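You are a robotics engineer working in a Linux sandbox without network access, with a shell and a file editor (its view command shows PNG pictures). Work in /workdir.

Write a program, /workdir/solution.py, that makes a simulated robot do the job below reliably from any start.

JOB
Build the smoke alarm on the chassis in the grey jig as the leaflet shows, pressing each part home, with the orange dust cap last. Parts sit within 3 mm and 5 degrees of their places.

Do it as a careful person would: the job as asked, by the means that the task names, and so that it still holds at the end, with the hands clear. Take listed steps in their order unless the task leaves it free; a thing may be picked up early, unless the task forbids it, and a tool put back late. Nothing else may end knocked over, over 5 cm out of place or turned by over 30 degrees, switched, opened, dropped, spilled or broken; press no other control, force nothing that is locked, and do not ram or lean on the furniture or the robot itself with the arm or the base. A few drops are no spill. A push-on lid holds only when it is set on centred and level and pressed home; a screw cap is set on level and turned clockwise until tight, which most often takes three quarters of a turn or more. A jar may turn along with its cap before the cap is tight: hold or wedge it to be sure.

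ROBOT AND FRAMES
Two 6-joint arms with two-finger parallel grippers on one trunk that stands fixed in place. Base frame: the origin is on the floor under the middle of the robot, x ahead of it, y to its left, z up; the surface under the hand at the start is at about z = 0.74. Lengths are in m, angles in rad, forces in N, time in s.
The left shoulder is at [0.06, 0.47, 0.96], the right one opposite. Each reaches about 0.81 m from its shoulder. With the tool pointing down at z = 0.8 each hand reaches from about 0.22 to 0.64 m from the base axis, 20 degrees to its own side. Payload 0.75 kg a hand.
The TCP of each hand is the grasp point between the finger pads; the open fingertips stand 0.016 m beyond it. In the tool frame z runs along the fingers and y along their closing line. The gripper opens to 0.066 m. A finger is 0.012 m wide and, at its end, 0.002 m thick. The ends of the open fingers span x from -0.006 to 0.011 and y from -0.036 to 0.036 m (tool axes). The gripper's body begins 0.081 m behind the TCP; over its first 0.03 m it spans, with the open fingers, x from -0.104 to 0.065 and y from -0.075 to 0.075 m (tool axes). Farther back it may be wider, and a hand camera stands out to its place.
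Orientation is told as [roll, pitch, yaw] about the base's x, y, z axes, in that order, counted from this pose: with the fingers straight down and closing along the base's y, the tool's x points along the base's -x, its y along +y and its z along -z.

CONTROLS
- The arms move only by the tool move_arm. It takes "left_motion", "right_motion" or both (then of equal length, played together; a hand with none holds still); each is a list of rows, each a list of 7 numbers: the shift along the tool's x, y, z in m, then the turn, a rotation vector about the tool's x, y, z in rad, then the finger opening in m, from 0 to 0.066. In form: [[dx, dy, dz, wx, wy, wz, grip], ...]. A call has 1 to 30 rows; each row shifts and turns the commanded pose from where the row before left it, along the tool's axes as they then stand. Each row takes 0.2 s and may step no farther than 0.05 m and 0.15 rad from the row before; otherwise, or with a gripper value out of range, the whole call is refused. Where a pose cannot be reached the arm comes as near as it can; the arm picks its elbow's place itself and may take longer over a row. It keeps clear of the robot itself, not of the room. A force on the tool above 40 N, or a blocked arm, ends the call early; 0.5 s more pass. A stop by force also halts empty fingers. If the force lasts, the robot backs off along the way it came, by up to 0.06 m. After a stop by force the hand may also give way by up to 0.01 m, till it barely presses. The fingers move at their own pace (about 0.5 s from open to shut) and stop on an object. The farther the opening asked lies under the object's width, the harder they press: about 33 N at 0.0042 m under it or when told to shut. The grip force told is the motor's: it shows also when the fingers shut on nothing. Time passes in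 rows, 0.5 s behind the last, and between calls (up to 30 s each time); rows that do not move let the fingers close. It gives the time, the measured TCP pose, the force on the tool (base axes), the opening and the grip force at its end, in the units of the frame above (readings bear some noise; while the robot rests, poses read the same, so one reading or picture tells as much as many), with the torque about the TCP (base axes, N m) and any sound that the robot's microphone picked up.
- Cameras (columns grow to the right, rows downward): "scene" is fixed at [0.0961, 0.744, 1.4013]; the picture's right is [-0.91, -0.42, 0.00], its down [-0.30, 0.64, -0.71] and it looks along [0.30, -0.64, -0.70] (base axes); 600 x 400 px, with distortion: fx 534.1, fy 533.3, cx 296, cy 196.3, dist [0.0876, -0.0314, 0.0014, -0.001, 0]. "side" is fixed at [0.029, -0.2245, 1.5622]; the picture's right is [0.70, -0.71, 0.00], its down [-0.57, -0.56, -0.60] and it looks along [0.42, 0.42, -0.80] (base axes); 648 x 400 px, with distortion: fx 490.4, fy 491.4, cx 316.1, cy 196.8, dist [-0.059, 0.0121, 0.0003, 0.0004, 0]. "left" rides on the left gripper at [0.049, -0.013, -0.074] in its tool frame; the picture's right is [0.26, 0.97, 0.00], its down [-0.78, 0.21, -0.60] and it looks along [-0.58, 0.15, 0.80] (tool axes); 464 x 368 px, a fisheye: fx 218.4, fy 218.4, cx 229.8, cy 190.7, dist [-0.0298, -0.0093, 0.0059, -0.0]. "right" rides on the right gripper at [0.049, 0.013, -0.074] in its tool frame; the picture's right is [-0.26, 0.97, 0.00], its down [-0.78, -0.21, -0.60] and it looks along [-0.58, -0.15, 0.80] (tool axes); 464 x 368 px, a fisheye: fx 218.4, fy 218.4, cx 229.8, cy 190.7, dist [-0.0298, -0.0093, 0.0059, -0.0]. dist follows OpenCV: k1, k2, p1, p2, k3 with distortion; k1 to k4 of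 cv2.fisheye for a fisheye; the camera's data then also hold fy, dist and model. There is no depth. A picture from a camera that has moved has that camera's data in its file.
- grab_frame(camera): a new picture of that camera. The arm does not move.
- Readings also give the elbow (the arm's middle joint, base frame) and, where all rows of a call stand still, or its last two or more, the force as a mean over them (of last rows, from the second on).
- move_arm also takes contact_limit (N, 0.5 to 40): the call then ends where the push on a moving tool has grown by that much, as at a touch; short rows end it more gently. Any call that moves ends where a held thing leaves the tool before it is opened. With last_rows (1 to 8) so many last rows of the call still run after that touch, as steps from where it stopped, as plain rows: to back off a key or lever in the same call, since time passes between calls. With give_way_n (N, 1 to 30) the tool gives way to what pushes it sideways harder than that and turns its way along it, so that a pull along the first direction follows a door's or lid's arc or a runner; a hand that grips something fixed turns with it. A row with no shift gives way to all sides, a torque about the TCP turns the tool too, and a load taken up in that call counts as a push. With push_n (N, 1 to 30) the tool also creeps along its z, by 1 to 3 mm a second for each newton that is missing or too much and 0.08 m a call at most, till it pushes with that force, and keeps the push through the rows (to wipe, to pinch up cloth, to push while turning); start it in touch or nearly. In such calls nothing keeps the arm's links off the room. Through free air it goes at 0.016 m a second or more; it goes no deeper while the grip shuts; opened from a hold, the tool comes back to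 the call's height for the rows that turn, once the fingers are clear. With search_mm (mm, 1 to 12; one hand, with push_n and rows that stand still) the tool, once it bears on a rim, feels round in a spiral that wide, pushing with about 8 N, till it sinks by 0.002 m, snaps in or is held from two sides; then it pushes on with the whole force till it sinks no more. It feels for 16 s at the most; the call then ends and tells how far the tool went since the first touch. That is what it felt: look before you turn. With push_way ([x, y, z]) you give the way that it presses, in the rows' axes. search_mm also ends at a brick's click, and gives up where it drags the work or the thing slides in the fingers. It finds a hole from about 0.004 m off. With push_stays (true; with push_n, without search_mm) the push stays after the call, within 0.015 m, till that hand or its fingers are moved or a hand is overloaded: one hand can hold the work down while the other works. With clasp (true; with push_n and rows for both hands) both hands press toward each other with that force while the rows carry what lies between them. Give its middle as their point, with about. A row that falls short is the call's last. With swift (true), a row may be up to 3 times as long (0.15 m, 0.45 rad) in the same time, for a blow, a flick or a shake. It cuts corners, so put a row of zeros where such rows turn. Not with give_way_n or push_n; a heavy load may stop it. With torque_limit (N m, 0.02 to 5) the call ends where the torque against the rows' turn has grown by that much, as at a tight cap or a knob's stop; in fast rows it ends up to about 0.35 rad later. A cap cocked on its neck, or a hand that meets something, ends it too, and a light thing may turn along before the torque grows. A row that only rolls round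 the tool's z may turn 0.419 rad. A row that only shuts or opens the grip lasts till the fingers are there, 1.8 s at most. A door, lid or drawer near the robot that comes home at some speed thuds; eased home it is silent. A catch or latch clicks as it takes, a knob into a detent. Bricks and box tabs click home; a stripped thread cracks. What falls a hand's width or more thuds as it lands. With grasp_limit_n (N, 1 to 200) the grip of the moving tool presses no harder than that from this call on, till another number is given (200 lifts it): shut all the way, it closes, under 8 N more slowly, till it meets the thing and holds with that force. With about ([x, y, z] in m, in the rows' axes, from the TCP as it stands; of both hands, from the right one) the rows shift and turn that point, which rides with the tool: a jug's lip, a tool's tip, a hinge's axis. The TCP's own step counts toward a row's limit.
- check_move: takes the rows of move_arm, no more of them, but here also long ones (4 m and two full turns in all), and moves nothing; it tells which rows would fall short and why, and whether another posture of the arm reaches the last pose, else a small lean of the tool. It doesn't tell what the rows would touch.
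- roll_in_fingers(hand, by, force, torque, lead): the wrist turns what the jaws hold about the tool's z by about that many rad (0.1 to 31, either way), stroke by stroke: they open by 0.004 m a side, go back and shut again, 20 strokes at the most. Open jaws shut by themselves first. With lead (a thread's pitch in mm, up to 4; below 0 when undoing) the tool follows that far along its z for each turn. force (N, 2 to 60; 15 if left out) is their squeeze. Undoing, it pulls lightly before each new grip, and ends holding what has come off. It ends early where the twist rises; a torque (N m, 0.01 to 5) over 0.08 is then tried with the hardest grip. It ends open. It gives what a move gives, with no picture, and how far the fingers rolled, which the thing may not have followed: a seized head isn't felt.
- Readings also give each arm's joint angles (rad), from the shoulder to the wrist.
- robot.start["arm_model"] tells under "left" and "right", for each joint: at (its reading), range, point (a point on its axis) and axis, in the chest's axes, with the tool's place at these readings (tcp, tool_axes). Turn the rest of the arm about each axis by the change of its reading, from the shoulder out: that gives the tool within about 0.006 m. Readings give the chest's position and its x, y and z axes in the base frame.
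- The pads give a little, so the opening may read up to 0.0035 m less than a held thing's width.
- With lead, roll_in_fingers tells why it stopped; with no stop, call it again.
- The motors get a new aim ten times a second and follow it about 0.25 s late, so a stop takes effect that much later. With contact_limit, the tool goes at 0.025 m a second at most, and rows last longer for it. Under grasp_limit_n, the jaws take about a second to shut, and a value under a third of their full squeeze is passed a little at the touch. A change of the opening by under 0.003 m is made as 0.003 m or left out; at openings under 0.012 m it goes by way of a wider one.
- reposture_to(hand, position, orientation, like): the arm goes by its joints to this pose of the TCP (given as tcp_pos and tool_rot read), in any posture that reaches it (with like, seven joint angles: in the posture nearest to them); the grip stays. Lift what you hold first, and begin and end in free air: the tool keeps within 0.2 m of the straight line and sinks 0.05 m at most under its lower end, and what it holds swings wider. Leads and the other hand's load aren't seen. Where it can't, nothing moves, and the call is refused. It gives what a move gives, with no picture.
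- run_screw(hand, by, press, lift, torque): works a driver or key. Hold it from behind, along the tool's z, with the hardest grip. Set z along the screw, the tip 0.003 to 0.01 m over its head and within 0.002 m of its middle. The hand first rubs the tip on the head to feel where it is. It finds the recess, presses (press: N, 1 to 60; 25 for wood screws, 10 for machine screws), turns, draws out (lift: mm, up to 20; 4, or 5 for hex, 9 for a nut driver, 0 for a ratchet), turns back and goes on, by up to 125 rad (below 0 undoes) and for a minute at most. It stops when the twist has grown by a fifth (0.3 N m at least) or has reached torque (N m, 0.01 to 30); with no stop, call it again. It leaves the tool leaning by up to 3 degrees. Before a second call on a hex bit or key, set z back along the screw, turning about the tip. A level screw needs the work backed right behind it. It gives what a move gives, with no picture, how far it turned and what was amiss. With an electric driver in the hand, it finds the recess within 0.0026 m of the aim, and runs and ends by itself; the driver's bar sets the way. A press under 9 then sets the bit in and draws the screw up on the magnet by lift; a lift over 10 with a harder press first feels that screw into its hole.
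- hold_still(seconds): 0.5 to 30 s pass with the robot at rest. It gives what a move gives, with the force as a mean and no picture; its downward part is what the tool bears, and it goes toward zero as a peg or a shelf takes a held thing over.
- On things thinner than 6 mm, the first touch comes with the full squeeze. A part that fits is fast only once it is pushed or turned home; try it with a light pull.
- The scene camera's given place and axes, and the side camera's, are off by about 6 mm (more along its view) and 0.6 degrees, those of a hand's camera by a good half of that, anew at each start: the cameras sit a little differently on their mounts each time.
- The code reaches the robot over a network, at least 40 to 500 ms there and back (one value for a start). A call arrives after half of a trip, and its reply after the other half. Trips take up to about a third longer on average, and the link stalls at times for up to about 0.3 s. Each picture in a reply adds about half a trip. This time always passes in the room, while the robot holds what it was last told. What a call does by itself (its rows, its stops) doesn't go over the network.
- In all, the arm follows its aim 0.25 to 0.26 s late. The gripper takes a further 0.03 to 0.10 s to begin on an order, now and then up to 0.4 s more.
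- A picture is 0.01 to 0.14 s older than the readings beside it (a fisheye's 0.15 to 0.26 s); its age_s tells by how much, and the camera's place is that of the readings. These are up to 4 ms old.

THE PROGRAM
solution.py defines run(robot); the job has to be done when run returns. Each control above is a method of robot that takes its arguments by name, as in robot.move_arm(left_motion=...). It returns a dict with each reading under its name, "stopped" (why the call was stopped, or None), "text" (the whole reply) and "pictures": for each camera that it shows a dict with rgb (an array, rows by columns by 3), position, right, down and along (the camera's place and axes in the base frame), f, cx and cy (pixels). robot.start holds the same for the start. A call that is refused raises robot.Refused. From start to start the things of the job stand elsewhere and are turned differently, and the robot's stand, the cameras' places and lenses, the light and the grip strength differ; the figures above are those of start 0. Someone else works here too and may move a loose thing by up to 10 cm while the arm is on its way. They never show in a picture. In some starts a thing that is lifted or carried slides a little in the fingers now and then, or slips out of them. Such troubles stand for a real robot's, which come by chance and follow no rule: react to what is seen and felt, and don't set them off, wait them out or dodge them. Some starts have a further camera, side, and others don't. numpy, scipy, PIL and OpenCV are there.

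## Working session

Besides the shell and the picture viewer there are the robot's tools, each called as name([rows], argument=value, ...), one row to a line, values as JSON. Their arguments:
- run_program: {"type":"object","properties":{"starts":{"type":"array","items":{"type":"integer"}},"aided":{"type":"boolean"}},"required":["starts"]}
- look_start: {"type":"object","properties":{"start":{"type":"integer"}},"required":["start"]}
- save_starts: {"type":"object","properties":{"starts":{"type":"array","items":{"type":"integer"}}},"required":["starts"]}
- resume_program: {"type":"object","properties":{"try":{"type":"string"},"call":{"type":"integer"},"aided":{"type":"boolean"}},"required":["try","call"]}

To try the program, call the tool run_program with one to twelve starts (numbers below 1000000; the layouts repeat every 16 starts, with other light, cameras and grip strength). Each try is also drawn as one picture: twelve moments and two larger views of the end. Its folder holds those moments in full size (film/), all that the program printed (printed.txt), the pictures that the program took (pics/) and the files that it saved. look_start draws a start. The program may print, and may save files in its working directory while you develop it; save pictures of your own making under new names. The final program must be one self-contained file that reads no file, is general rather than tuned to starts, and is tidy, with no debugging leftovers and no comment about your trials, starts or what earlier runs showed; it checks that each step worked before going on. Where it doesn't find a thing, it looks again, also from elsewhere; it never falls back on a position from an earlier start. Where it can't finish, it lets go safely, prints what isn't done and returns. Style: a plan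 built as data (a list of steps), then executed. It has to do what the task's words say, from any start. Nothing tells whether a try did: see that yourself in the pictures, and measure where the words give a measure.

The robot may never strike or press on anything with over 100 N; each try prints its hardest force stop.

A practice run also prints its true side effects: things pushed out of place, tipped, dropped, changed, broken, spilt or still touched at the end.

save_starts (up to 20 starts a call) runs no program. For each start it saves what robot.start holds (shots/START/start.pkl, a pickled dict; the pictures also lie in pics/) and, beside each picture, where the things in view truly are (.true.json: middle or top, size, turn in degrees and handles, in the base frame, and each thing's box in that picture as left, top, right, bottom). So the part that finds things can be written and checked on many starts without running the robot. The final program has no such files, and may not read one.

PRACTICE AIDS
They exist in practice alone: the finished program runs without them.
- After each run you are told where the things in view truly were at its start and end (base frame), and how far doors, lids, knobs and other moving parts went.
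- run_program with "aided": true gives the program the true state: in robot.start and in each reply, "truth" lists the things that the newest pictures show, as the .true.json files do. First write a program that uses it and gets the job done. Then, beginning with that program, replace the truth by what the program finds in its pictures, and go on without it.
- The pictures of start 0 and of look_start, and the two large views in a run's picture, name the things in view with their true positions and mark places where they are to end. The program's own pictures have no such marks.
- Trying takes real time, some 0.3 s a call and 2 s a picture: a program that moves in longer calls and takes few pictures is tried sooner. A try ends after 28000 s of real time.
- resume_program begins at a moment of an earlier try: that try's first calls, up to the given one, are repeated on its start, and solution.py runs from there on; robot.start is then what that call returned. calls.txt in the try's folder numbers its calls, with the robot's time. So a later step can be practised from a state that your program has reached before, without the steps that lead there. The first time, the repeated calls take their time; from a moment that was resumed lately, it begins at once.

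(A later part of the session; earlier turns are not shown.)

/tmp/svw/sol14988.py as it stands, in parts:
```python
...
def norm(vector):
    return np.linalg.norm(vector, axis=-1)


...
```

```bash
cd /workdir && grep -h " gripped " runs/035_*/trace.txt runs/031_*/trace.txt | python -c "
import sys,re,numpy as np
E=np.array([[float(x) for x in re.findall(r'\[(.*?)\]',l)[1].split()] for l in sys.stdin])
print(len(E),E.mean(0),E.std(0)); print(np.sort(E[:,2])[-25:],np.sort(E[:,2])[:8]); print(np.sort(np.linalg.norm(E[:,:2],axis=1))[-12:])"; grep -h "SETBACK" runs/035_*/trace.txt | cut -d' ' -f3- | sort | uniq -c | sort -rn | cut -c1-200
```

```text
379 [0.01216359 0.01398417 0.44897098] [0.75465211 0.73938091 1.04404063]
[1.81 1.81 1.82 1.83 1.84 1.88 1.91 1.91 1.93 1.96 1.99 2.   2.21 2.23
 2.4  2.42 2.47 2.51 2.71 2.74 2.77 2.88 3.29 3.59 3.6 ] [-9.1  -7.76 -4.88 -2.56 -1.36 -1.07 -0.7  -0.69]
[2.18929212 2.23188261 2.23973213 2.34093998 2.47695377 2.62419511
 2.75748073 2.87445647 3.18523155 3.78308076 3.79769667 3.92020408]
     24 the circuit board cannot go in as it is held 
      2 the fingers missed the cell 
      2 a part has come loose 
      1 the insect screen cannot go in as it is held 
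      1 the cell has turned in the fingers 
      1 the blue emitter is not where it was 
      1 the blue emitter cannot go in as it is held 
      1 stopped in row 4 (left hand): the held thing left the tool; the commanded pose is now the measured one 
      1 stopped in row 2 (left hand): the force on the tool passed its limit at 40 N (the readings are from after the stop); the commanded pose is now the measured one 
      1 stopped in row 18 (left hand): the held thing left the tool; the commanded pose is now the measured one 
      1 a hand did not get where it was sent 
```

```bash
cd /workdir && ls src && wc -l src/*.py && cat src/j_fitter.py
```

```text
a_geometry.py
b_vision.py
c_models.py
d_world.py
e_hand.py
f_planner.py
g_survey.py
h_bench.py
i_scout.py
j_fitter.py
   157 src/a_geometry.py
   463 src/b_vision.py
   190 src/c_models.py
   238 src/d_world.py
   285 src/e_hand.py
   170 src/f_planner.py
   118 src/g_survey.py
    94 src/h_bench.py
   215 src/i_scout.py
   482 src/j_fitter.py
  2412 total
from i_scout import *  # dev

# ---------------------------------------------------------------- the plan


@dataclass
class Step:
    """One part to fit, with its lengths in mm and its forces in N.

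    The seat is in the carrier's frame. The part meets its socket `travel` above the seat and is above
    all that it goes over from `clear` on. It is pushed in while it is held, with one force after another.
    If that does not bring it home, it is pressed at `top`, by fingertips `straddle` apart.
    """
    kind: Kind
    carrier: Kind
    seat: tuple
    travel: float
    clear: float
    pushes: tuple
    top: tuple = ()
    straddle: float = 0
    snaps: bool = True
    lying: bool = False

    def __post_init__(self):
        self.seat = frame(rx(-np.pi / 2 * self.lying), np.array(self.seat) * MM)
        self.travel, self.clear, self.straddle = self.travel * MM, self.clear * MM, self.straddle * MM
        self.top = np.array(self.top) * MM
        self.lean = (23 if self.pushes is FIRM else 45) * DEG


LIGHT, FIRM = (8,), (13, 20, 27)
PLAN = [
    Step(BOARD, CHASSIS, (0, 0, 20.5), travel=6, clear=9, pushes=(), top=(0, 0, 5.5)),
    Step(SENSOR, BOARD, (0, -6.8, 1.6), travel=4, clear=4, pushes=FIRM, top=(0, 0, 16)),
    Step(EMITTER, BOARD, (0, 6.8, 1.6), travel=4, clear=14, pushes=FIRM, top=(0, 0, 16)),
    Step(CELL, BOARD, (-30.5, 0, 10.7), travel=9, clear=12, pushes=FIRM, top=(0, -8, 0), lying=True),
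    Step(HORN, BOARD, (30.6, 0, 1.6), travel=4, clear=4, pushes=FIRM, top=(0, 0, 14)),
    Step(CHAMBER, BOARD, (0, 0, 1.6), travel=3, clear=17, pushes=FIRM, top=(0, 0, 25.7)),
    Step(SCREEN, CHAMBER, (0, 0, 2.2), travel=23, clear=24, pushes=LIGHT, top=(0, 0, 19), straddle=34.5, snaps=False),
    Step(PIPE, CHASSIS, (19.55, -33.85, 16.8), travel=12.4, clear=13, pushes=LIGHT, snaps=False),
    Step(PLUNGER, CHASSIS, (-19.55, -33.85, 16.8), travel=12.4, clear=13, pushes=LIGHT, snaps=False),
    Step(COVER, CHASSIS, (0, 0, 17.4), travel=6.5, clear=33, pushes=LIGHT, top=(0, 0, 49)),
    Step(CAP, COVER, (0, 0, 30), travel=19, clear=19, pushes=LIGHT, top=(0, 0, 20.8)),
]

# ---------------------------------------------------------------- taking parts and fitting them

SLIDE = spread([MM, 0.15 * MM, MM], [1, 4, 1])
AIMS = np.array([(0, 0), (0, 0), (1.2, 0), (-1.2, 0), (0, 1), (0, -1), (2.2, 0), (-2.2, 0)]) * MM


class Fitter(Scout):
    def __init__(self, robot):
        super().__init__(robot, [step.kind for step in PLAN])
        self.start_afresh()

    def start_afresh(self):
        self.shunned, self.presses, self.misses, self.pressed_fully = [], 0, 0, False
        for hand in self.hands:
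            hand.snapped = hand.popped = False

    def seat(self, step):
        return self.things[step.carrier].pose @ step.seat

    def offset(self, step):
        """The part's shift from its seat in the base's axes, and the angle between them."""
        pose, seat = self.things[step.kind].world_pose(), self.seat(step)
        angle = norm(logm(step.kind.alike(pose)[:, :3, :3] @ seat[:3, :3].T)).min()
        return pose[:3, 3] - seat[:3, 3], angle_between(pose[:3, 2], seat[:3, 2]) if step.kind.round else angle

    def height(self, step):
        return self.offset(step)[0][2]

    def sits(self, step, high, aside=2.8 * MM):
        """Whether the part is in its socket, at most that high over its seat."""
        shift, angle = self.offset(step)
        level = angle * min(step.kind.radius, 0.04) < high or step.kind.slender and angle < 20 * DEG
        return norm(shift[:2]) < aside and -max(step.travel, 6 * MM) < shift[2] < high and level

    def heard_snap(self):
        return any(hand.snapped for hand in self.hands)

    def heard_pop(self):
        return any(hand.popped for hand in self.hands)

    # Taking and setting down

    def pick(self, part, transfer):
        hand, pinch = transfer.hand, transfer.pinch

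        def aim(height=0.0):
            return raised(part.pose @ transfer.grasp, height)

        def watch():
            if not hand.look().observe(part, self.near(part.middle), least=0.3):
                raise Setback(f"the {part.name} is not where it was")

        hand.grip = pinch.opening
        self.shunned.append(aim())
        top = part.top - aim()[2, 3]
        self.travel(hand, aim(top + 0.025))
        watch()
        hand.go(aim(top + 0.008), stride=0.006, still=2)
        watch()
        hand.lower(lambda: aim(0.005), 1.5 * MM, radius=0.015)
        hand.look().observe(part, self.near(part.middle))
        hand.lower(aim, 0.8 * MM, radius=0.015)
        hand.set_grip(0, grasp_limit_n=pinch.squeeze)
        trace("gripped", hand.gap / MM, "hand in part", (inv(part.pose) @ hand.pose())[:3, 3] / MM, (aim()[:3, 3] - hand.pose()[:3, 3]) / MM, "lean", lean_of(hand.pose()) / DEG)  # dev
        hand.pinch = pinch
        if not hand.grips():
            raise Setback(f"the fingers missed the {part.name}")
        hand.take(part)
        hand.look().observe(part, self.near(hand.pose()[:3, 3]))
        if hand.snapped:
            return self.release(hand)
        hand.go(raised(hand.pose(), 0.03), stride=0.01)
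        try:
            self.gauge(hand, hand.in_camera(SLIDE, MM))
        except Setback:
            hand.check_grip()
            self.gauge_again(hand)

    def gauge(self, hand, leeway):
        """Measures how the part lies in the fingers."""
        part, view = hand.held, hand.look()
        hand.check_grip()
        for slide in leeway, hand.in_camera(12 * SLIDE, 4 * MM):
            fit = view.match(part, self.near(hand.pose()[:3, 3]), slide)
            if fit.edges >= (0.45 if view.shift(part, fit) < 2 else 0.6) and fit.colour > 0.3:
                self.belief.widen(part, slide)
                view.accept(part, fit)
                trace("in hand", apply(hand.in_hand(), hand.pinch.point) / MM, hand.in_hand()[:3, 2], hand.gap / MM); trace_truth(self, part)  # dev
                return
        raise Setback(f"the {part.name} has turned in the fingers")

    def has_slid(self, hand, view):
        """Whether the picture suggests that the part has moved in the fingers."""
        part = hand.held
        hand.check_grip()
        fit = view.match(part, self.near(hand.pose()[:3, 3]), hand.in_camera(SLIDE, 2 * MM))
        trace("SLID?", view.shift(part, fit), fit.edges)  # dev
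        return view.shift(part, fit) > 2.5 or fit.edges < 0.4

    def gauge_again(self, hand):
        """Measures the part in the fingers over a plain patch of the table."""
        spots = self.free_spots(0.03)
        poses = frame(hand.pose()[:3, :3], spots + 0.045 * UP)
        sight = hand.pose()[:3, 3] - hand.camera()[:3, 3]
        poses[:, :2, 3] += sight[:2] / sight[2] * 0.053
        cost = posture_cost(hand, poses, self.relief(), OPEN) + 10 * norm(spots - hand.pose()[:3, 3])
        if np.isfinite(cost).any():
            self.travel(hand, poses[cost.argmin()])
        self.gauge(hand, hand.in_camera(2 * SLIDE, 3 * MM))

    def release(self, hand):
        """Opens as widely as there is room for, and lifts the fingers clear of the part."""
        part, relief, opening = hand.held, self.relief(), hand.pinch.opening
        while opening > hand.pinch.width + RELEASE and relief.clearance(hand.pose(), finger_cloud(opening), 3) < 0:
            opening -= 2 * MM
        hand.relax()
        hand.let_go(spread(MM, 2))
        hand.set_grip(opening)
        hand.go(raised(hand.pose(), max(part.top - hand.pose()[2, 3], 0) + 0.02), stride=0.008, free=False)

    def put_down(self, hand, stops):
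        """Sets the held part down at the easiest of the stops or, if it can reach none, on any free patch."""
        kind, relief, opening = hand.held.kind, self.relief(), hand.pinch.width + RELEASE
        turns = [rz(yaw * DEG) @ R @ hand.in_hand()[:3, :3]
                 for R in (hand.pose()[:3, :3], DOWN) for yaw in range(0, 360, 60)]
        anyhow = [frame(R, (*(spot - R @ kind.middle)[:2], TABLE - (kind.points @ R[2]).min()))
                  for spot in self.free_spots(kind.radius + 0.018) for R in turns]
        for poses in [pose for stop in stops for pose in kind.alike(stop)], anyhow:
            poses = hand.pose_for(np.reshape(poses, (-1, 4, 4)))
            gap = np.maximum(TABLE + MM - lowest(poses, finger_cloud(opening)), 0)
            poses[:, 2, 3] += gap
            cost = posture_cost(hand, poses, relief, opening) + (gap / (1.5 * MM)) ** 2
            if (cost < 50).any():
                pose, target = poses[cost.argmin()], poses[cost.argmin()] @ hand.in_hand()
                trace("put down", kind.name, pose[:3, 3] / MM, gap[cost.argmin()] / MM, cost.min())  # dev
                break
        else:
            raise Setback(f"there is no place for the {kind.name}")
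        self.travel(hand, raised(pose, 0.02))
        with contextlib.suppress(Setback):
            if self.has_slid(hand, hand.look()):
                self.gauge(hand, hand.in_camera(2 * SLIDE, 3 * MM))
        hand.go(raised(hand.pose_for(target), 0.007), stride=0.006, still=2)
        hand.lower(lambda: raised(hand.pose_for(target), -3 * MM), 3 * MM, 3 * MM, hand.in_hand()[:3, 3])
        self.release(hand)

    def free_spots(self, radius, without=None):
        """Places on the table near the chassis with nothing within the radius."""
        bare = cv2.erode(self.open_table.astype(np.uint8), disc(radius / PITCH / 2 + 2)) > 0
        spots = GRID[::6, ::6][bare[::6, ::6]]
        spots = spots[(np.abs(spots - (0.42, self.base.middle[1], TABLE)) < (0.16, 0.24, 1)).all(1)]
        spots = spots[spots[:, 0] > self.table_edge() + 0.045]
        return spots[self.relief(without).height(spots, int(radius / MM)) < TABLE + MM]

    def stops(self, part, downs):
        """Poses on free patches of the table where the part could be taken anew."""
        kind, spots = part.kind, self.free_spots(part.kind.radius + 0.018, part)
        chosen = list(spots[np.argsort(norm(spots - (0.33, 0, TABLE)))[:1]])
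        while 0 < len(chosen) < min(9, len(spots)):
            chosen.append(spots[norm(spots[:, None] - chosen).min(1).argmax()])
        return [kind.resting(np.array(down), yaw, spot) for spot in chosen for down in set(map(tuple, downs))
                for yaw in ([0] if kind.round and down[2] else np.arange(0, 360, 22.5) * DEG)]

    def fetch(self, step):
        """Picks the part up, and sets it down again at a stop if it cannot go in as it is held."""
        part = self.things[step.kind]
        down = part.nearest_rest()[0]
        stops = self.stops(part, [down, part.kind.rests[0], ON_BACK if down is ON_HEAD else STANDING])
        transfer = plan_transfer(self.hands, part, self.seat(step), step.lean, stops, self.relief(part), self.shunned)
        if transfer is None:
            raise Setback(f"no hand can take the {part.name}")
        self.pick(part, transfer)
        if part.holder and transfer.stop is not None:
            self.put_down(transfer.hand, [transfer.stop])
            self.shunned.pop()

    # Fitting

    def insert(self, hand, step):
        """Lowers the held part into its socket and lets go; if it stays on the rim, lifts it for another try."""
        seats = step.kind.alike(self.seat(step))
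        cost = fitting_cost(hand, hand.pose_for(seats), self.relief(), hand.pinch, step.lean)
        trace("fitting cost", cost.min(), "lean", lean_of(hand.pose_for(seats[cost.argmin()])) / DEG)  # dev
        if not cost.min() < 100:
            raise Setback(f"the {step.kind.name} cannot go in as it is held")
        spin = inv(self.seat(step)) @ seats[cost.argmin()]
        sight = hand.pose_for(seats[cost.argmin()]) @ inv(hand.fingers.pose)
        aside = rz(np.arctan2(sight[1, 2], sight[0, 2])) @ np.r_[AIMS[self.misses % len(AIMS)], 0]

        def aim(height):
            return shifted(hand.pose_for(self.seat(step) @ spin), aside + height * UP)

        def watch():
            self.observe_alarm(view := hand.look(), self.base.middle)
            hand.check_grip()
            trace("OFFSET", self.offset(step)[0] / MM, self.offset(step)[1] / DEG, hand.snapped); trace_truth(self, hand.held)  # dev
            return view

        self.travel(hand, aim(step.clear + 0.024))
        if self.has_slid(hand, watch()):
            self.gauge_again(hand)
            self.travel(hand, aim(step.clear + 0.024))
            watch()
        hand.go(aim(step.clear + 0.01), stride=0.006, still=2)
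        watch()
        trace("DESCEND", aside / MM)  # dev
        foot, radius = hand.in_hand()[:3, 3], 0 if step.kind.round else step.kind.radius
        hand.lower(lambda: aim(-4 * MM), 0.5 * MM, step.travel + 5 * MM, foot, radius, watch)
        hand.relax()
        watch()
        if hand.snapped or self.push_in(hand, step, aside):
            self.presses, self.pressed_fully = 0, False
            self.release(hand)
            if step.pushes is FIRM:
                self.things[step.kind].put(raised(self.seat(step) @ spin, MM), spread(MM, 2))
            return
        self.misses += 1
        hand.go(raised(hand.pose(), step.clear + 0.015 - self.height(step)), stride=0.006, free=False)
        if self.misses % 2:
            self.gauge_again(hand)

    def push_in(self, hand, step, aside):
        """Presses the held part, and rubs it into the socket if it stands high; tells whether it may be let go.

        The harder pushes may shift the part in the fingers, so its depth is judged before them.
        """
        depth = ((2.1 if step.pushes is FIRM else 3) + 0.25 * min(self.misses, 6)) * MM

        def is_within(high):
            shift = self.offset(step)[0]
            return hand.snapped or shift[2] < high and norm(shift[:2]) < 4.5 * MM

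        def push(move, force, *arguments):
            if hand.snapped:
                return
            move(force, hand.in_hand()[:3, 3], *arguments)
            self.observe_alarm(hand.look(), self.base.middle)
            hand.check_grip()
            trace("DEPTH", self.offset(step)[0] / MM, hand.snapped); trace_truth(self, hand.held)  # dev
            if hand.popped:
                raise Setback("a part has come loose")

        for attempt, force in enumerate(step.pushes[:1] * 3):
            if not is_within(step.travel + 4 * MM) or attempt and is_within(depth):
                break
            if attempt:
                push(hand.rub, 4, np.clip(1.5 * (aside - self.offset(step)[0])[:2], -2.5 * MM, 2.5 * MM))
            push(hand.press, force)
        nearly, inside = is_within(depth + 0.6 * MM), is_within(depth)
        for force, warranted in zip(step.pushes[1:], (nearly, inside)):
            if warranted:
                push(hand.press, force)
        return inside or hand.snapped

    def press_home(self, step):
        """Presses on the part with the fingertips, harder and harder until it snaps or they slip."""
        part = self.things[step.kind]
        spin, lean = np.meshgrid(np.arange(0, 360, 15) * DEG, np.arange(-30, 31, 5) * DEG)
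        poses = frame(rz(spin) @ ry(lean) @ DOWN, apply(part.pose, step.top) + 2 * MM * UP).reshape(-1, 4, 4)
        relief = self.relief(part)
        cost = np.array([posture_cost(hand, poses, relief, step.straddle) + 3 * (lean.ravel() / 0.3) ** 2
                         + 0.2 * norm(hand.solve(poses)[0] - hand.joints) for hand in self.hands])
        index, best = np.unravel_index(cost.argmin(), cost.shape)
        hand, R = self.hands[index], poses[best, :3, :3]
        corner = np.array([-4 * MM * np.clip(R[2, 0] / 0.1, -1, 1), 0, 0])

        def aim(height):
            top = step.kind.alike(part.pose) @ np.r_[step.top, 1]
            return frame(R, top[top[:, 2].argmax(), :3] + height * UP - R @ corner)

        hand.grip = step.straddle
        self.presses += 1
        self.travel(hand, aim(0.022))
        self.observe_alarm(hand.look(), self.base.middle)
        hand.go(aim(0.008), stride=0.006, still=2)
        self.observe_alarm(hand.look(), self.base.middle)
        hand.lower(lambda: aim(-5 * MM), 0.8 * MM, 6 * MM, corner)
        touch = hand.pose()[:3, 3]
        trace("tip at", (touch - aim(0)[:3, 3]) / MM, "lean", lean_of(hand.pose()) / DEG)  # dev
        for force in (13, 20, 26, 31) if step.snaps else (10,):
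            if not hand.snapped and norm((hand.pose()[:3, 3] - touch)[:2]) < 0.2 * step.kind.radius + MM:
                hand.press(force, corner)
                self.pressed_fully |= force > 30
                trace("tip at", (hand.pose()[:3, 3] - aim(0)[:3, 3]) / MM, hand.snapped)  # dev
        hand.relax()
        hand.go(raised(hand.pose(), 0.03), stride=0.01, free=False)

    def stands_deep(self, step):
        """Whether a slender part stands on the bottom of its socket rather than on the rim, by views from the side."""
        part, lines, votes = self.things[step.kind], [-UP], 0
        pose, middle = part.pose, apply(self.seat(step), step.kind.middle)
        while abs(votes) < 2 and len(lines) < 4:
            view = self.look_at(middle, 0.05, unlike=lines)
            lines.append(view.sight(middle))
            self.observe_alarm(view, middle)
            proofs = []
            for height in 0, step.travel:
                part.tie(self.base, raised(self.seat(step), height), spread([0.4 * MM, 0.4 * MM, 0.8 * MM], 1.5))
                proofs.append(view.match(part, self.near(self.base.middle, 0.03)).proof)
            votes += 1 if proofs[0] > max(proofs[1], 0.3) else -1
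            trace("DEEP?", proofs, np.arccos(-lines[-1][2]) / DEG); trace_truth(self, part)  # dev
        part.put(pose, spread(2 * MM, 4))
        return votes > 0

    def seen_in_socket(self, step):
        """Whether two views show the part about where it was left, which is in its socket."""
        part, lines = self.things[step.kind], []
        part.put(part.pose, spread(2 * MM, 3))
        for distance in 0.05, 0.035:
            view = self.look_at(part.middle, distance + 0.8 * part.kind.radius, unlike=lines)
            lines.append(view.sight(part.middle))
            self.observe_alarm(view, part.middle)
            if not view.observe(part, self.near(part.middle)):
                return False
        trace("SEEN", self.offset(step)[0] / MM, self.offset(step)[1] / DEG); trace_truth(self, part)  # dev
        return self.sits(step, 4 * MM)

    def settle(self, step):
        """Notes the part as fitted; from now on it goes with its carrier."""
        part = self.things[step.kind]
        part.fitted = True
        part.tie(self.things[step.carrier], self.seat(step), spread([0.6 * MM, 0.6 * MM, 0.2 * MM], [0.2, 0.2, 1.5]))
        trace("DONE", step.kind.name, self.heard_snap()); trace_truth(self, part)  # dev

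    def recover(self):
        """Gets the hands clear, and sets down what one of them still holds."""
        for hand in self.hands:
            if hand in self.parked:
                continue
            hand.set_grip(hand.grip)
            if hand.held and not hand.grips():
                part = hand.held
                hand.let_go(spread(8 * MM, 20))
                part.pose = part.kind.resting(part.kind.rests[0], 0, part.middle, self.support(part.kind, part.middle))
            if hand.held and hand.snapped:
                self.release(hand)
            if not hand.held and hand.grip == 0 and hand.gap > 2 * MM:
                hand.set_grip(hand.gap + RELEASE)
            hand.go(raised(hand.pose(), max(TABLE + 0.07 - hand.pose()[2, 3], 0.01)), stride=0.01, free=False)
            if hand.held:
                self.put_down(hand, self.stops(hand.held, hand.held.kind.rests[:2]))

    def advance(self, step):
        """Makes the one move that the part's state calls for, or notes that it is home."""
        part = self.things[step.kind]
        if part.pose is None or norm(self.offset(step)[0]) > 0.02:
            for hand in self.hands:
                hand.snapped = False
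        if part.holder:
            return self.insert(part.holder, step)
        at_socket = part.pose is not None and self.sits(step, 8 * MM, 5 * MM)
        if self.heard_snap() or at_socket and step.kind.slender and self.stands_deep(step):
            return self.settle(step)
        if not (at_socket and step.snaps and self.seen_in_socket(step)):
            self.find(part)
        deep = self.sits(step, 2.8 * MM)
        if deep and (not step.snaps or self.pressed_fully and self.presses > 1):
            self.settle(step)
        elif self.sits(step, 7 * MM) and step.top.size and self.presses < 2 + deep:
            self.press_home(step)
        else:
            self.fetch(step)

    def refit(self):
        """After a pop, presses the parts that lie open once more, the last first, until one of them snaps."""
        if any(hand.held for hand in self.hands):
            self.recover()
        try:
            for step in reversed(PLAN):
                part = self.things[step.kind]
                if step.snaps and part.fitted and self.relief(part).height(part.middle, 4) < part.top:
                    self.start_afresh()
                    part.fitted = self.seen_in_socket(step)
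                    if part.fitted:
                        self.press_home(step)
                        self.settle(step)
                    if self.heard_snap():
                        break
        finally:
            self.start_afresh()

    def fit(self, step):
        """Works on the step until its part is home, or until a pop calls for a look at the earlier ones."""
        part = self.things[step.kind]
        self.start_afresh()
        self.persist(lambda: self.advance(step), lambda: part.fitted or self.heard_pop() and not self.heard_snap(), 24)
        if self.heard_pop():
            self.persist(self.refit, lambda: not self.heard_pop(), 3)

    def work_through(self, plan):
        """Takes the steps in their order, and again those whose parts have come out."""
        for _ in range(len(plan) + 6):
            due = [step for step in plan if not self.things[step.kind].fitted]
            if not due:
                return
            self.fit(due[0])
        raise Setback("parts kept coming loose")

    def persist(self, move, done, tries):
        """Repeats a move until it has done its work, recovering from each setback."""
        reason = "it took too many moves"
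        for _ in range(tries):
            try:
                move()
            except (Setback, np.linalg.LinAlgError, cv2.error) as setback:
                reason = setback
                trace("SETBACK", setback, "" if isinstance(setback, Setback) else traceback.format_exc())  # dev
                with contextlib.suppress(Setback):
                    self.recover()
            if done():
                return
        raise Setback(reason)

    def withdraw(self):
        """Leaves the hands empty and clear."""
        with contextlib.suppress(Setback):
            if any(hand.held for hand in self.hands):
                self.recover()
        for hand in self.hands:
            with contextlib.suppress(Setback):
                if hand.held:
                    self.release(hand)
                self.park(hand)


def run(robot):
    robot = Spy(robot)  # dev
    fitter = Fitter(robot)
    try:
        fitter.persist(fitter.survey, lambda: fitter.open_table is not None, 3)
        fitter.fit = dev_fit(fitter); PLAN[:] = dev_plan(fitter, PLAN)  # dev
        fitter.work_through(PLAN)
    except Setback as reason:
        print(f"Stopped, because {reason}. Not fitted:", ", ".join(p.name for p in fitter.parts if not p.fitted))
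    fitter.withdraw()
    trace_end()  # dev
```

```bash
cd /workdir && cat src/e_hand.py
```

```text
from d_world import *  # dev

# ---------------------------------------------------------------- arms

TIPS = frame(p=(0.0025, 0, 0.016))
OUTPOSTS = np.array([(0, 0, 0), (0, 0, -216)] + [(x, y, -112) for x in (-106, 62) for y in (-75, 75)]) * MM
KEEP_OUT = np.array([0.215, 0.208] + [0.17] * 4)
STIFFNESS = np.array([77.0, 216, 220, 46, 76, 10])
ARM_DOUBT = np.r_[[0.04] * 6, [0.002, 0.002, 0.002, 0.004, 0.004, 0.004], [0.006] * 3, [0.002] * 3, [0.004] * 3]
ZEROS, PLAY, BASE_SHIFT, LENS_SHIFT, LENS_TURN = slice(6), slice(6, 12), slice(12, 15), slice(15, 18), slice(18, 21)


class Setback(Exception):
    """Something did not go as planned; the step is taken up again."""


def lead(q, heading):
    """How far the command has to lie from the joints to outweigh gravity, and friction along the heading."""
    elbow = UPPER_ARM @ ry(q[1])[0]
    hand = 0.8 * FOREARM * np.sin(q[1] + q[2]) + 0.06
    sag = np.array([0, 0.005 + 0.0275 * (elbow + hand), 0.03 * hand, 0, 0, 0])
    return (np.array([4.0, 0, 0, 2.5, 2, 4]) * 1e-3 + 0.7 * sag) * heading - sag


class Hand:
    """One arm with its gripper and camera. Its frame lies between the fingertips.

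    The errors are those of the joints' zeros, the joints' play, the base's place and the camera's mount.
    """

    def __init__(self, robot, belief, side):
        self.robot, self.belief, self.side = robot, belief, side
        self.errors = np.zeros(len(ARM_DOUBT))
        belief.join(self, np.diag(ARM_DOUBT ** 2))
        self.grip, self.held, self.pinch, self.stopped = OPEN, None, None, None
        self.snapped = self.popped = False
        self.read(robot.start)
        self.command = self.joints + lead(self.joints, 0)
        self.mount, self.looks = inv(forward(side, self.joints)) @ View(robot.start["pictures"][side]).stated, 1
        self.fingers = Thing(belief, Kind("fingers", finger_solids(OPEN)))
        self.fingers.put(inv(self.mount) @ TIPS, spread(3 * MM, 0.4), self)
        self.last_seen_at = self.joints

    def read(self, reply):
        R = Rotation.from_euler("xyz", reply[self.side + "_tool_rot"]).as_matrix() @ DOWN
        self.joints = inverse(self.side, frame(R, reply[self.side + "_tcp_pos"]))[0]
        self.gap = reply[self.side + "_finger_gap"]
        self.force = np.array(reply[self.side + "_ft_force"])
        self.listen(reply)

    def listen(self, reply):
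        heard = str(reply.get("heard"))
        self.snapped |= "snap" in heard or "click" in heard
        self.popped |= "pop" in heard

    def correct(self, change):
        self.errors = self.errors + change

    def lens_on_tool(self, errors):
        return self.mount @ frame(expm(errors[LENS_TURN]), errors[LENS_SHIFT])

    def camera(self, joints=None, errors=None):
        joints = self.joints if joints is None else joints
        errors = self.errors if errors is None else errors
        tool = forward(self.side, joints + errors[ZEROS] + errors[PLAY])
        return shifted(tool @ self.lens_on_tool(errors), errors[BASE_SHIFT])

    def pose(self, joints=None):
        return self.camera(joints) @ self.fingers.pose

    def solve(self, T):
        """The joint readings at which the hand is at T, and the reach that this takes."""
        tool = shifted(T @ inv(self.lens_on_tool(self.errors) @ self.fingers.pose), -self.errors[BASE_SHIFT])
        joints, reach = inverse(self.side, tool, 0.599)
        return joints - self.errors[ZEROS] - self.errors[PLAY], reach

    def strain(self, T, spare=0.0):
        """A cost for the posture at T: infinite without that much reach to spare, and high near the limits."""
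        q, reach = self.solve(T)
        q = np.moveaxis(q, -1, 0)
        from_trunk = (T[..., 0, :3] @ OUTPOSTS.T + T[..., 0, 3:] - KEEP_OUT).min(-1) - spare / 2
        allowed = ((reach < 0.596 - spare) & (reach > 0.24 + spare) & (q[1] < 1.21 - 3 * spare) & (from_trunk > 0)
                   & (np.abs(q[3]) < 2.1 - 10 * spare) & (np.abs(q[4] - 1.15) < 1 - 6 * spare)
                   & (np.abs(q[5]) < 3 - 10 * spare))
        cost = (np.maximum(reach - 0.565, 0) / 0.018) ** 2 + (np.maximum(0.33 - reach, 0) / 0.06) ** 2
        cost += (np.maximum(q[1] - 1.1, 0) / 0.04) ** 2 + (np.maximum(0.5 - q[4], 0) / 0.25) ** 2
        cost += 0.05 * q[5] ** 2 + 0.2 * q[3] ** 2 + (np.maximum(0.015 - from_trunk, 0) / 0.006) ** 2
        return np.where(allowed, cost, np.inf)

    def look(self):
        self.listen(reply := self.robot.grab_frame(camera=self.side))
        picture = reply["pictures"][self.side]
        self.looks += 1
        mount, pivot = inv(forward(self.side, self.joints)) @ View(picture).stated, self.mount[:3, 3]
        self.mount = moved(self.mount, step_to(mount, self.mount, pivot) / self.looks, pivot)
        view = View(picture, self)
        kept = 0.85 * np.exp(-np.abs(view.joints - self.last_seen_at).sum() / 0.7)
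        play = np.arange(self.slot.start, self.slot.stop)[PLAY]
        self.errors[PLAY] *= kept
        self.belief.covariance[play] *= kept
        self.belief.covariance[:, play] *= kept
        self.belief.covariance[play, play] += (1 - kept ** 2) * ARM_DOUBT[PLAY] ** 2
        self.joints = self.last_seen_at = view.joints
        self.fingers.solids = view.fingers
        trace_view(view)  # dev
        return view

    def find_fingers(self, view):
        """Shifts the model of the fingers until it covers the dark part of the picture."""
        grey = view.rgb.max(-1)
        dark = np.where(grey < 0.45 * np.percentile(grey[view.lens.clear], 75), 1, -2) * view.lens.clear

        def overlap(pose):
            return dark[Canvas(view, (0, 0, *view.lens.size), 1).draw([(view.fingers, pose)]).face > 0].sum()

        pose = stated = inv(self.mount) @ TIPS
        for stride in np.array([5, 4, 3, 3, 2, 2, 1, 1]) * MM:
            for axis in pose[:3, :3].T:
                pose = max((shifted(pose, axis * stride * way) for way in (0, -1, 1)), key=overlap)
        self.fingers.put(pose, spread(2 * MM, 0.4), self)
        self.errors[LENS_SHIFT] = stated[:3, 3] - pose[:3, 3]

    def follow(self, path, still=1, free=True):
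        """Plays a path of joint readings. In free air, what a joint is left short of is learnt."""
        commands, at, heading = [self.command], self.joints, np.zeros(6)
        for q in path:
            moving = np.abs(q - at) > 6e-4
            heading, at = np.where(moving, np.sign(q - at), heading), np.where(moving, q, at)
            commands.append(np.where(moving, q + lead(q, heading), commands[-1]))
        before = self.joints
        ran = self.play(commands[1:] + commands[-1:] * still)
        ran = ran and not (free and norm(self.force) > 27)
        if free and ran:
            share = 1.0 if norm(at - before) > 0.15 else 0.6
            self.command = self.command + share * np.abs(heading) * (self.joints - at)
        trace_move(self, before, path, commands, heading, not ran, free)  # dev
        if free and not ran:
            raise Setback(self.stopped or "a hand did not get where it was sent")

    def play(self, commands, **options):
        """Sends joint commands as rows; tells whether they all ran."""
        rows = []
        for a, b in zip([self.command] + commands, commands):
            for pieces in itertools.count(1):
                poses = [forward(self.side, q) for q in np.linspace(a, b, pieces + 1)]
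                steps = [inv(A) @ B for A, B in zip(poses, poses[1:])]
                steps = np.array([np.r_[step[:3, 3], logm(step[:3, :3])] for step in steps])
                if norm(steps[:, :3]).max() < 0.049 and norm(steps[:, 3:]).max() < 0.148:
                    break
            rows += [[*map(float, step), self.grip] for step in steps]
        for first in range(0, len(rows), 30):
            try:
                reply = self.robot.move_arm(**{self.side + "_motion": rows[first:first + 30]}, **options)
            except self.robot.Refused as refusal:
                raise Setback(f"a move was refused: {refusal}") from refusal
            self.read(reply)
            trace_reply(reply)  # dev
            self.stopped = reply["stopped"]
            if reply["stopped"] or "out of reach" in reply["text"]:
                self.command = self.joints + (0 if reply["stopped"] else lead(self.joints, 0))
                return False
        self.command = commands[-1]
        return True

    def line(self, start, goal, stride):
        """Joint readings that take the tips along a straight line while the wrist turns evenly."""
        a, b = self.pose(start), goal
        end = self.solve(goal)[0]
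        count = int(max(norm(b[:3, 3] - a[:3, 3]) / stride, norm(end - start) / 0.135)) + 1
        path = []
        for share in np.arange(1, count + 1) / count:
            q = start + share * (end - start)
            on_line = frame(self.pose(q)[:3, :3], a[:3, 3] + share * (b[:3, 3] - a[:3, 3]))
            bent, reach = self.solve(on_line)
            path.append(bent if 0.25 < reach < 0.598 and np.abs(bent - q).max() < 0.4 else q)
        return path

    def go(self, *poses, stride=0.035, **options):
        path = [self.joints]
        for T in poses:
            path += self.line(path[-1], T, stride)
        if norm(self.pose(path[-2])[:3, 3] - poses[-1][:3, 3]) > 0.008 or norm(path[-1] - path[-2]) > 0.04:
            path[-1:] = [path[-2] + share * (path[-1] - path[-2]) for share in (0.65, 0.92, 1)]
        self.follow(path[1:], **options)

    def lag(self):
        return forward(self.side, self.command)[:3, 3] - forward(self.side, self.joints)[:3, 3]

    def lower(self, aim, tolerance, gate=0.0, point=(0, 0, 0), radius=0.0, watch=None):
        """Creeps down to the pose that aim gives, or until the hand is held up.

        The point has to be in line within the tolerance as it passes the gate, a height over the aim, and less
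        so above and below it. The joints stick and jump, so the steps are small and the wrist alone steers.
        How far the command leads shoulder and elbow on the way tells where it lies more exactly.
        """
        start, origin, height, leads = self.lag(), self.joints, np.inf, []
        for count in range(70):
            if watch and count % 2 and height > gate - 5 * MM:
                watch()
            pivot, lag = apply(self.pose(), point), self.lag() - start
            error = step_to(aim(), self.pose(), pivot)
            height, off = -error[2], norm(error[[0, 1, 5]] * (1, 1, radius))
            allowed = tolerance * (1 + count / 40) + 0.15 * abs(height - gate)
            trace("    creep", count, (-error[:3] / MM).round(1), error[5] / DEG, "lag", (lag / MM).round(1), self.force)  # dev
            held_up = lag[2] < (-12 if height > gate + 3 * MM else -8) * MM or norm(lag[:2]) > 12 * MM
            if held_up or height < 0.5 * MM and off < allowed:
                break
            if lag[2] > -2.5 * MM:
                leads.append(self.command - self.joints)
            sink = min(np.clip(0.25 * abs(height - gate), MM, 3 * MM), height + 0.3 * MM) * (off < allowed)
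            command = inverse(self.side, raised(forward(self.side, self.command), -sink))[0]
            if off > 0.6 * (allowed if height < gate else tolerance):
                wrist = jacobian(self.pose, self.joints, pivot)[[0, 1, 5], 3:]
                command[3:] += 0.5 * np.linalg.solve(wrist.T @ wrist + 1e-3 * np.eye(3), wrist.T @ error[[0, 1, 5]])
            if not self.play([command] * 2):
                raise Setback(self.stopped or "a pose was out of reach")
        if len(leads) > 6:
            surplus = np.mean(leads, 0) - lead(self.joints, np.tanh((self.joints - origin) / 0.01))
            self.command = self.command - surplus * (0, 1, 1, 0, 0, 0)
            trace("    rebase", surplus * 1e3)  # dev

    def bearing(self, force, point):
        """The command that strains the soft joints so that a point of the hand's frame pushes straight down."""
        strain = -force * jacobian(self.pose, self.joints, apply(self.pose(), point))[2] / STIFFNESS
        return self.joints + lead(self.joints, np.tanh(strain / 0.01)) + strain

    def press(self, force, point):
        end = self.bearing(force, point)
        self.play(list(np.linspace(self.command, end, 9)[1:]) + [end] * 2)
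        trace("press", force, self.force)  # dev
        self.relax()

    def rub(self, force, point, shift):
        """Bears down while the wrist circles and urges the point along, so that a part on a rim slips in."""
        end, share = self.bearing(force, point), np.linspace(0, 1, 25)
        wrist = np.linalg.pinv(jacobian(self.pose, self.joints, apply(self.pose(), point))[[0, 1, 5], 3:])
        circle = 2.5 * MM * np.c_[np.cos(6 * np.pi * share), np.sin(6 * np.pi * share)]
        circling = end + np.pad(np.sin(np.pi * share)[:, None] * (circle + shift) @ wrist[:, :2].T, ((0, 0), (3, 0)))
        self.play([*np.linspace(self.command, end, 5)[1:], *circling])
        trace("rub", force, self.force, self.snapped)  # dev
        self.relax()

    def relax(self):
        self.play(list(np.linspace(self.command, self.joints + lead(self.joints, 0), 4)[1:]))

    def set_grip(self, opening, **options):
        self.grip = float(np.clip(opening, 0, OPEN))
        self.play([self.command] * 2, **options)

    def grips(self):
        return max(self.pinch.width - self.pinch.give, 1.2 * MM) < self.gap < self.pinch.width + 2.5 * MM

    def check_grip(self):
        if not self.grips():
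            raise Setback(f"the {self.held.name} has left the fingers")

    def in_camera(self, covariance, drop=0.0):
        """A covariance in the hand's axes, and a further deviation up or down, in the camera's axes."""
        axes, up = np.kron(np.eye(2), self.fingers.pose[:3, :3]), np.r_[self.camera()[2, :3], 0, 0, 0]
        return axes @ covariance @ axes.T + np.outer(up, up) * drop ** 2

    def take(self, part):
        """Notes the part as held: the pads have squared it, pushed it to their middle and squeezed a thin wall."""
        pose, closing = inv(self.pose()) @ part.pose, np.eye(3)[1]
        across = pose[:3, self.pinch.axis]
        if self.pinch.round:
            across = closing - pose[:3, 2] * pose[1, 2]
        pinched = apply(pose, self.pinch.point)
        pose = moved(pose, np.r_[0, -pinched[1], 0, logm(swing(across * np.sign(across[1]), closing))], pinched)
        part.put(self.fingers.pose @ pose, self.in_camera(spread([MM, 0.4 * MM, MM], [1.5, 3, 1.5])), self)
        if self.pinch.thin_walled:
            part.solids = [Squeezed(solid, pose[1, :3], MM / part.kind.radius) for solid in part.kind.solids]
        self.held = part

    def let_go(self, covariance):
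        part, self.held = self.held, None
        part.solids = part.kind.solids
        part.put(part.world_pose(), covariance)

    def in_hand(self):
        return inv(self.fingers.pose) @ self.held.pose

    def pose_for(self, target):
        """Where the hand has to be for what it holds to be at the target."""
        return target @ inv(self.in_hand())
```

```bash
cd /workdir && cat src/f_planner.py
```

```text
from e_hand import *  # dev

# ---------------------------------------------------------------- room for the hands, and grasps

AREA = np.array([[0.1, -0.7], [1.0, 0.7]])


def finger_cloud(opening):
    """Points on the outside of the fingers, in the hand's frame."""
    sections = [(0, -5, 5, 2), (-7, -7.5, 6.5, 4.2), (-15, -10.2, 8.2, 6.6), (-25, -13.7, 10.3, 9.8),
                (-38, -18.2, 13, 13.8), (-54, -24, 16.4, 18.8), (-70, -29.7, 24.7, 24)]
    return np.array([(x, side * (opening / MM / 2 - 0.096 * z + out), z) for z, x0, x1, thick in sections
                     for x in (x0, (x0 + x1) / 2, x1) for out in (0, thick) for side in (-1, 1)]) * MM


def body_cloud(spacing):
    """Points on the gripper's body, its camera and the wrist, at most that many mm apart across the hand."""
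    def span(low, high):
        return np.linspace(low, high, int((high - low) / spacing) + 2)

    faces = ([(-106, 62, 75, z) for z in (-97, -127)] + [(35, 60, 25, -82)]
             + [(-40, 40, 40, z) for z in (-170, -215, -250)])
    return np.array([(x, y, z) for x0, x1, half, z in faces for x in span(x0, x1) for y in span(-half, half)]) * MM


BODY_CLOUD, DENSE_BODY_CLOUD = body_cloud(51), body_cloud(14)


class Relief:
    """The height of what stands on the table, millimetre by millimetre."""

    def __init__(self, ground, things):
        self.fine = ground.copy()
        for thing in things:
            for solid in thing.kind.solids:
                points = apply(thing.pose, solid.points)
                cells = np.round((points[:, 1::-1] - AREA[0, ::-1]) / MM).astype(np.int32)
                x, y, width, height = cv2.boundingRect(cells)
                patch = self.fine[max(y, 0):y + height, max(x, 0):x + width]
                mask = np.zeros(patch.shape, np.float32)
                if mask.size:
                    cv2.fillConvexPoly(mask, cv2.convexHull(cells) - (max(x, 0), max(y, 0)), points[:, 2].max())
                    np.maximum(patch, mask, out=patch)
        self.grown = {}

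    def height(self, points, margin):
        """The greatest height within the margin, in mm, of each point."""
        if margin not in self.grown:
            kernel = disc(margin) if margin < 8 else np.ones((2 * margin + 1,) * 2, np.uint8)
            self.grown[margin] = cv2.dilate(self.fine, kernel)
        cells = np.clip(((points[..., :2] - AREA[0]) / MM + 0.5).astype(int), 0, np.array(self.fine.shape) - 1)
        return self.grown[margin][cells[..., 0], cells[..., 1]]

    def clearance(self, poses, cloud, margin):
        """How far the cloud stays above everything, for each pose."""
        points = cloud @ np.swapaxes(poses[..., :3, :3], -1, -2) + poses[..., None, :3, 3]
        return (points[..., 2] - self.height(points, margin)).min(-1)


def bare_table():
    return np.full(np.round((AREA[1] - AREA[0]) / MM).astype(int), TABLE, np.float32)


def lean_of(poses):
    return np.arccos(np.clip(-poses[..., 2, 2], -1, 1))


def lowest(poses, cloud):
    return (cloud @ poses[:, 2, :3].T + poses[:, 2, 3]).min(0)


def posture_cost(hand, poses, relief, opening, spare=0.0):
    """What it costs to have the hand at each pose; infinite where it cannot be."""
    cost = np.full(poses.shape[:-2], np.inf)
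    steep = lean_of(poses) < 58 * DEG
    cost[steep] = hand.strain(poses[steep], spare)
    able = np.isfinite(cost)
    poses, fingers = poses[able], finger_cloud(opening)
    room = np.where(relief.clearance(poses, BODY_CLOUD, 25) < 4 * MM, np.inf, 0)
    tight = np.isinf(room) & (relief.clearance(poses, BODY_CLOUD, 6) > MM)
    room[tight] = np.where(relief.clearance(poses[tight], DENSE_BODY_CLOUD, 6) < MM, np.inf, 15)
    for margin, least, penalty in ((1, 0.4 * MM, 60), (3, 0.4 * MM, 2), (6, 0.4 * MM, 0.7), (1, 2 * MM, 0.5)):
        room += penalty * (relief.clearance(poses, fingers, margin) < least)
    room[lowest(poses, fingers) < TABLE + 0.4 * MM] = np.inf
    sight = np.arccos(-poses[:, 2, :3] @ [-0.5, 0, 0.866])
    cost[able] += room + (lean_of(poses) / (30 * DEG)) ** 2 + (np.maximum(sight - 45 * DEG, 0) / (30 * DEG)) ** 2
    return cost


def fitting_cost(hand, poses, relief, pinch, lean, spare=0.0):
    """The same at a seat, where the hand opens little and should not lean by more than that."""
    cost = posture_cost(hand, poses, relief, pinch.width + RELEASE, spare)
    return 2 * cost + 0.8 * np.maximum(lean_of(poses) - lean, 0) / DEG


RELEASE = 8 * MM
SPARE = 10 * MM


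class Grasps:
    """The hand poses of one pinch in the part's frame. Those of one column are all one to a round part."""

    def __init__(self, kind, pinch):
        self.kind, self.pinch = kind, pinch
        spins = np.arange(0, 360, 15 if pinch.round else 180)
        stride = 3.75 if kind.small else 7.5
        leans = np.arange(-180, 180, stride) if len(kind.rests) > 1 else np.arange(-45, 46, stride)
        depths = np.array([2.5, 0, -2][:2 + kind.slender]) * MM
        spin, lean, depth = np.meshgrid(spins * DEG, leans * DEG, depths, indexing="ij")
        R = swing(np.eye(3)[1], np.eye(3)[pinch.axis]) @ rz(spin) @ ry(lean) @ DOWN
        shape = (len(spins), -1) if kind.round and pinch.round else (1, -1)
        self.poses = frame(R, pinch.point + depth[..., None] * R[..., 2]).reshape(*shape, 4, 4)
        bite = depth * np.abs(np.sin(lean)) + 5 * MM * np.abs(np.cos(lean)) if pinch.round else np.inf
        self.shallow = (0.08 * (depths[0] - depth) ** 2 + np.maximum(2 * MM - bite, 0) ** 2).reshape(shape) / MM ** 2

    def taking(self, hands, part_poses, relief):
        """Costs by part pose, hand, row and column."""
        poses = np.array(part_poses)[:, None, None] @ self.poses
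        costs = [posture_cost(hand, poses, relief, self.pinch.opening, SPARE / 4) for hand in hands]
        return np.stack(costs, 1) + self.shallow

    def fitting(self, hands, seat, relief, lean):
        poses = (seat[None] if self.kind.round else self.kind.alike(seat))[:, None, None] @ self.poses
        return np.stack([fitting_cost(hand, poses, relief, self.pinch, lean, SPARE).min((0, 1)) for hand in hands])


@dataclass
class Transfer:
    """One pick: which hand takes the part how, and where it goes if that is not yet its seat."""
    hand: Hand
    pinch: Pinch
    grasp: np.ndarray
    stop: np.ndarray = None


def plan_transfer(hands, thing, seat, lean, stops, relief, shunned):
    """The first transfer of the cheapest chain that brings the thing to its seat by way of the stops.

    A small part may also be taken askew, as it turns square between the pads.
    """
    sets = [Grasps(thing.kind, pinch) for pinch in thing.kind.pinches]
    twists = np.array([0, -12, 12, -24, 24] if thing.kind.radius < 0.02 else [0])
    skewed = np.array([moved(thing.pose, np.r_[0, 0, 0, twist * DEG * UP], thing.middle) for twist in twists])
    starts = [grasps.taking(hands, skewed, relief) + (twists.reshape(-1, 1, 1, 1) / 8) ** 2 for grasps in sets]
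    for (grasps, start), tried in itertools.product(zip(sets, starts), shunned):
        likeness = np.einsum("...ij,ij", (thing.pose @ grasps.poses)[..., :3, :3], tried[:3, :3])
        start += 4 * (likeness > 1 + 2 * np.cos(25 * DEG))
    start = np.concatenate([start.min((0, 2)) for start in starts], -1)
    onward = np.concatenate([grasps.fitting(hands, seat, relief, lean) for grasps in sets], -1)
    via, regrasp = np.full(onward.shape, -1), 30 if thing.kind.slender else 7
    if not (start + onward).min() < regrasp + 3 and len(stops):
        between = np.array([np.concatenate([grasps.taking(hands, [stop], relief).min((0, 2)) for grasps in sets], -1)
                            for stop in stops])
        for _ in range(3):
            through = between + (between + onward).min((1, 2))[:, None, None] + regrasp
            via = np.where(through.min(0) < onward, through.argmin(0), via)
            onward = np.minimum(through.min(0), onward)
    total = start + onward
    if not np.isfinite(total.min()):
        return None
    hand, column = np.unravel_index(total.argmin(), total.shape)
    stop = stops[via[hand, column]] if via[hand, column] >= 0 else None
    trace("plan", thing.name, hands[hand].side, "cost", total.min(), start[hand, column], "via", stop is not None and apply(stop, thing.kind.middle) / MM)  # dev
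    for grasps, start in zip(sets, starts):
        if column < start.shape[3]:
            twist, row = np.unravel_index(start[:, hand, :, column].argmin(), start.shape[::2])
            _T.twist = twists[twist]  # dev
            grasp = inv(thing.pose) @ skewed[twist] @ grasps.poses[row, column]
            return Transfer(hands[hand], grasps.pinch, grasp, stop)
        column -= start.shape[3]
```

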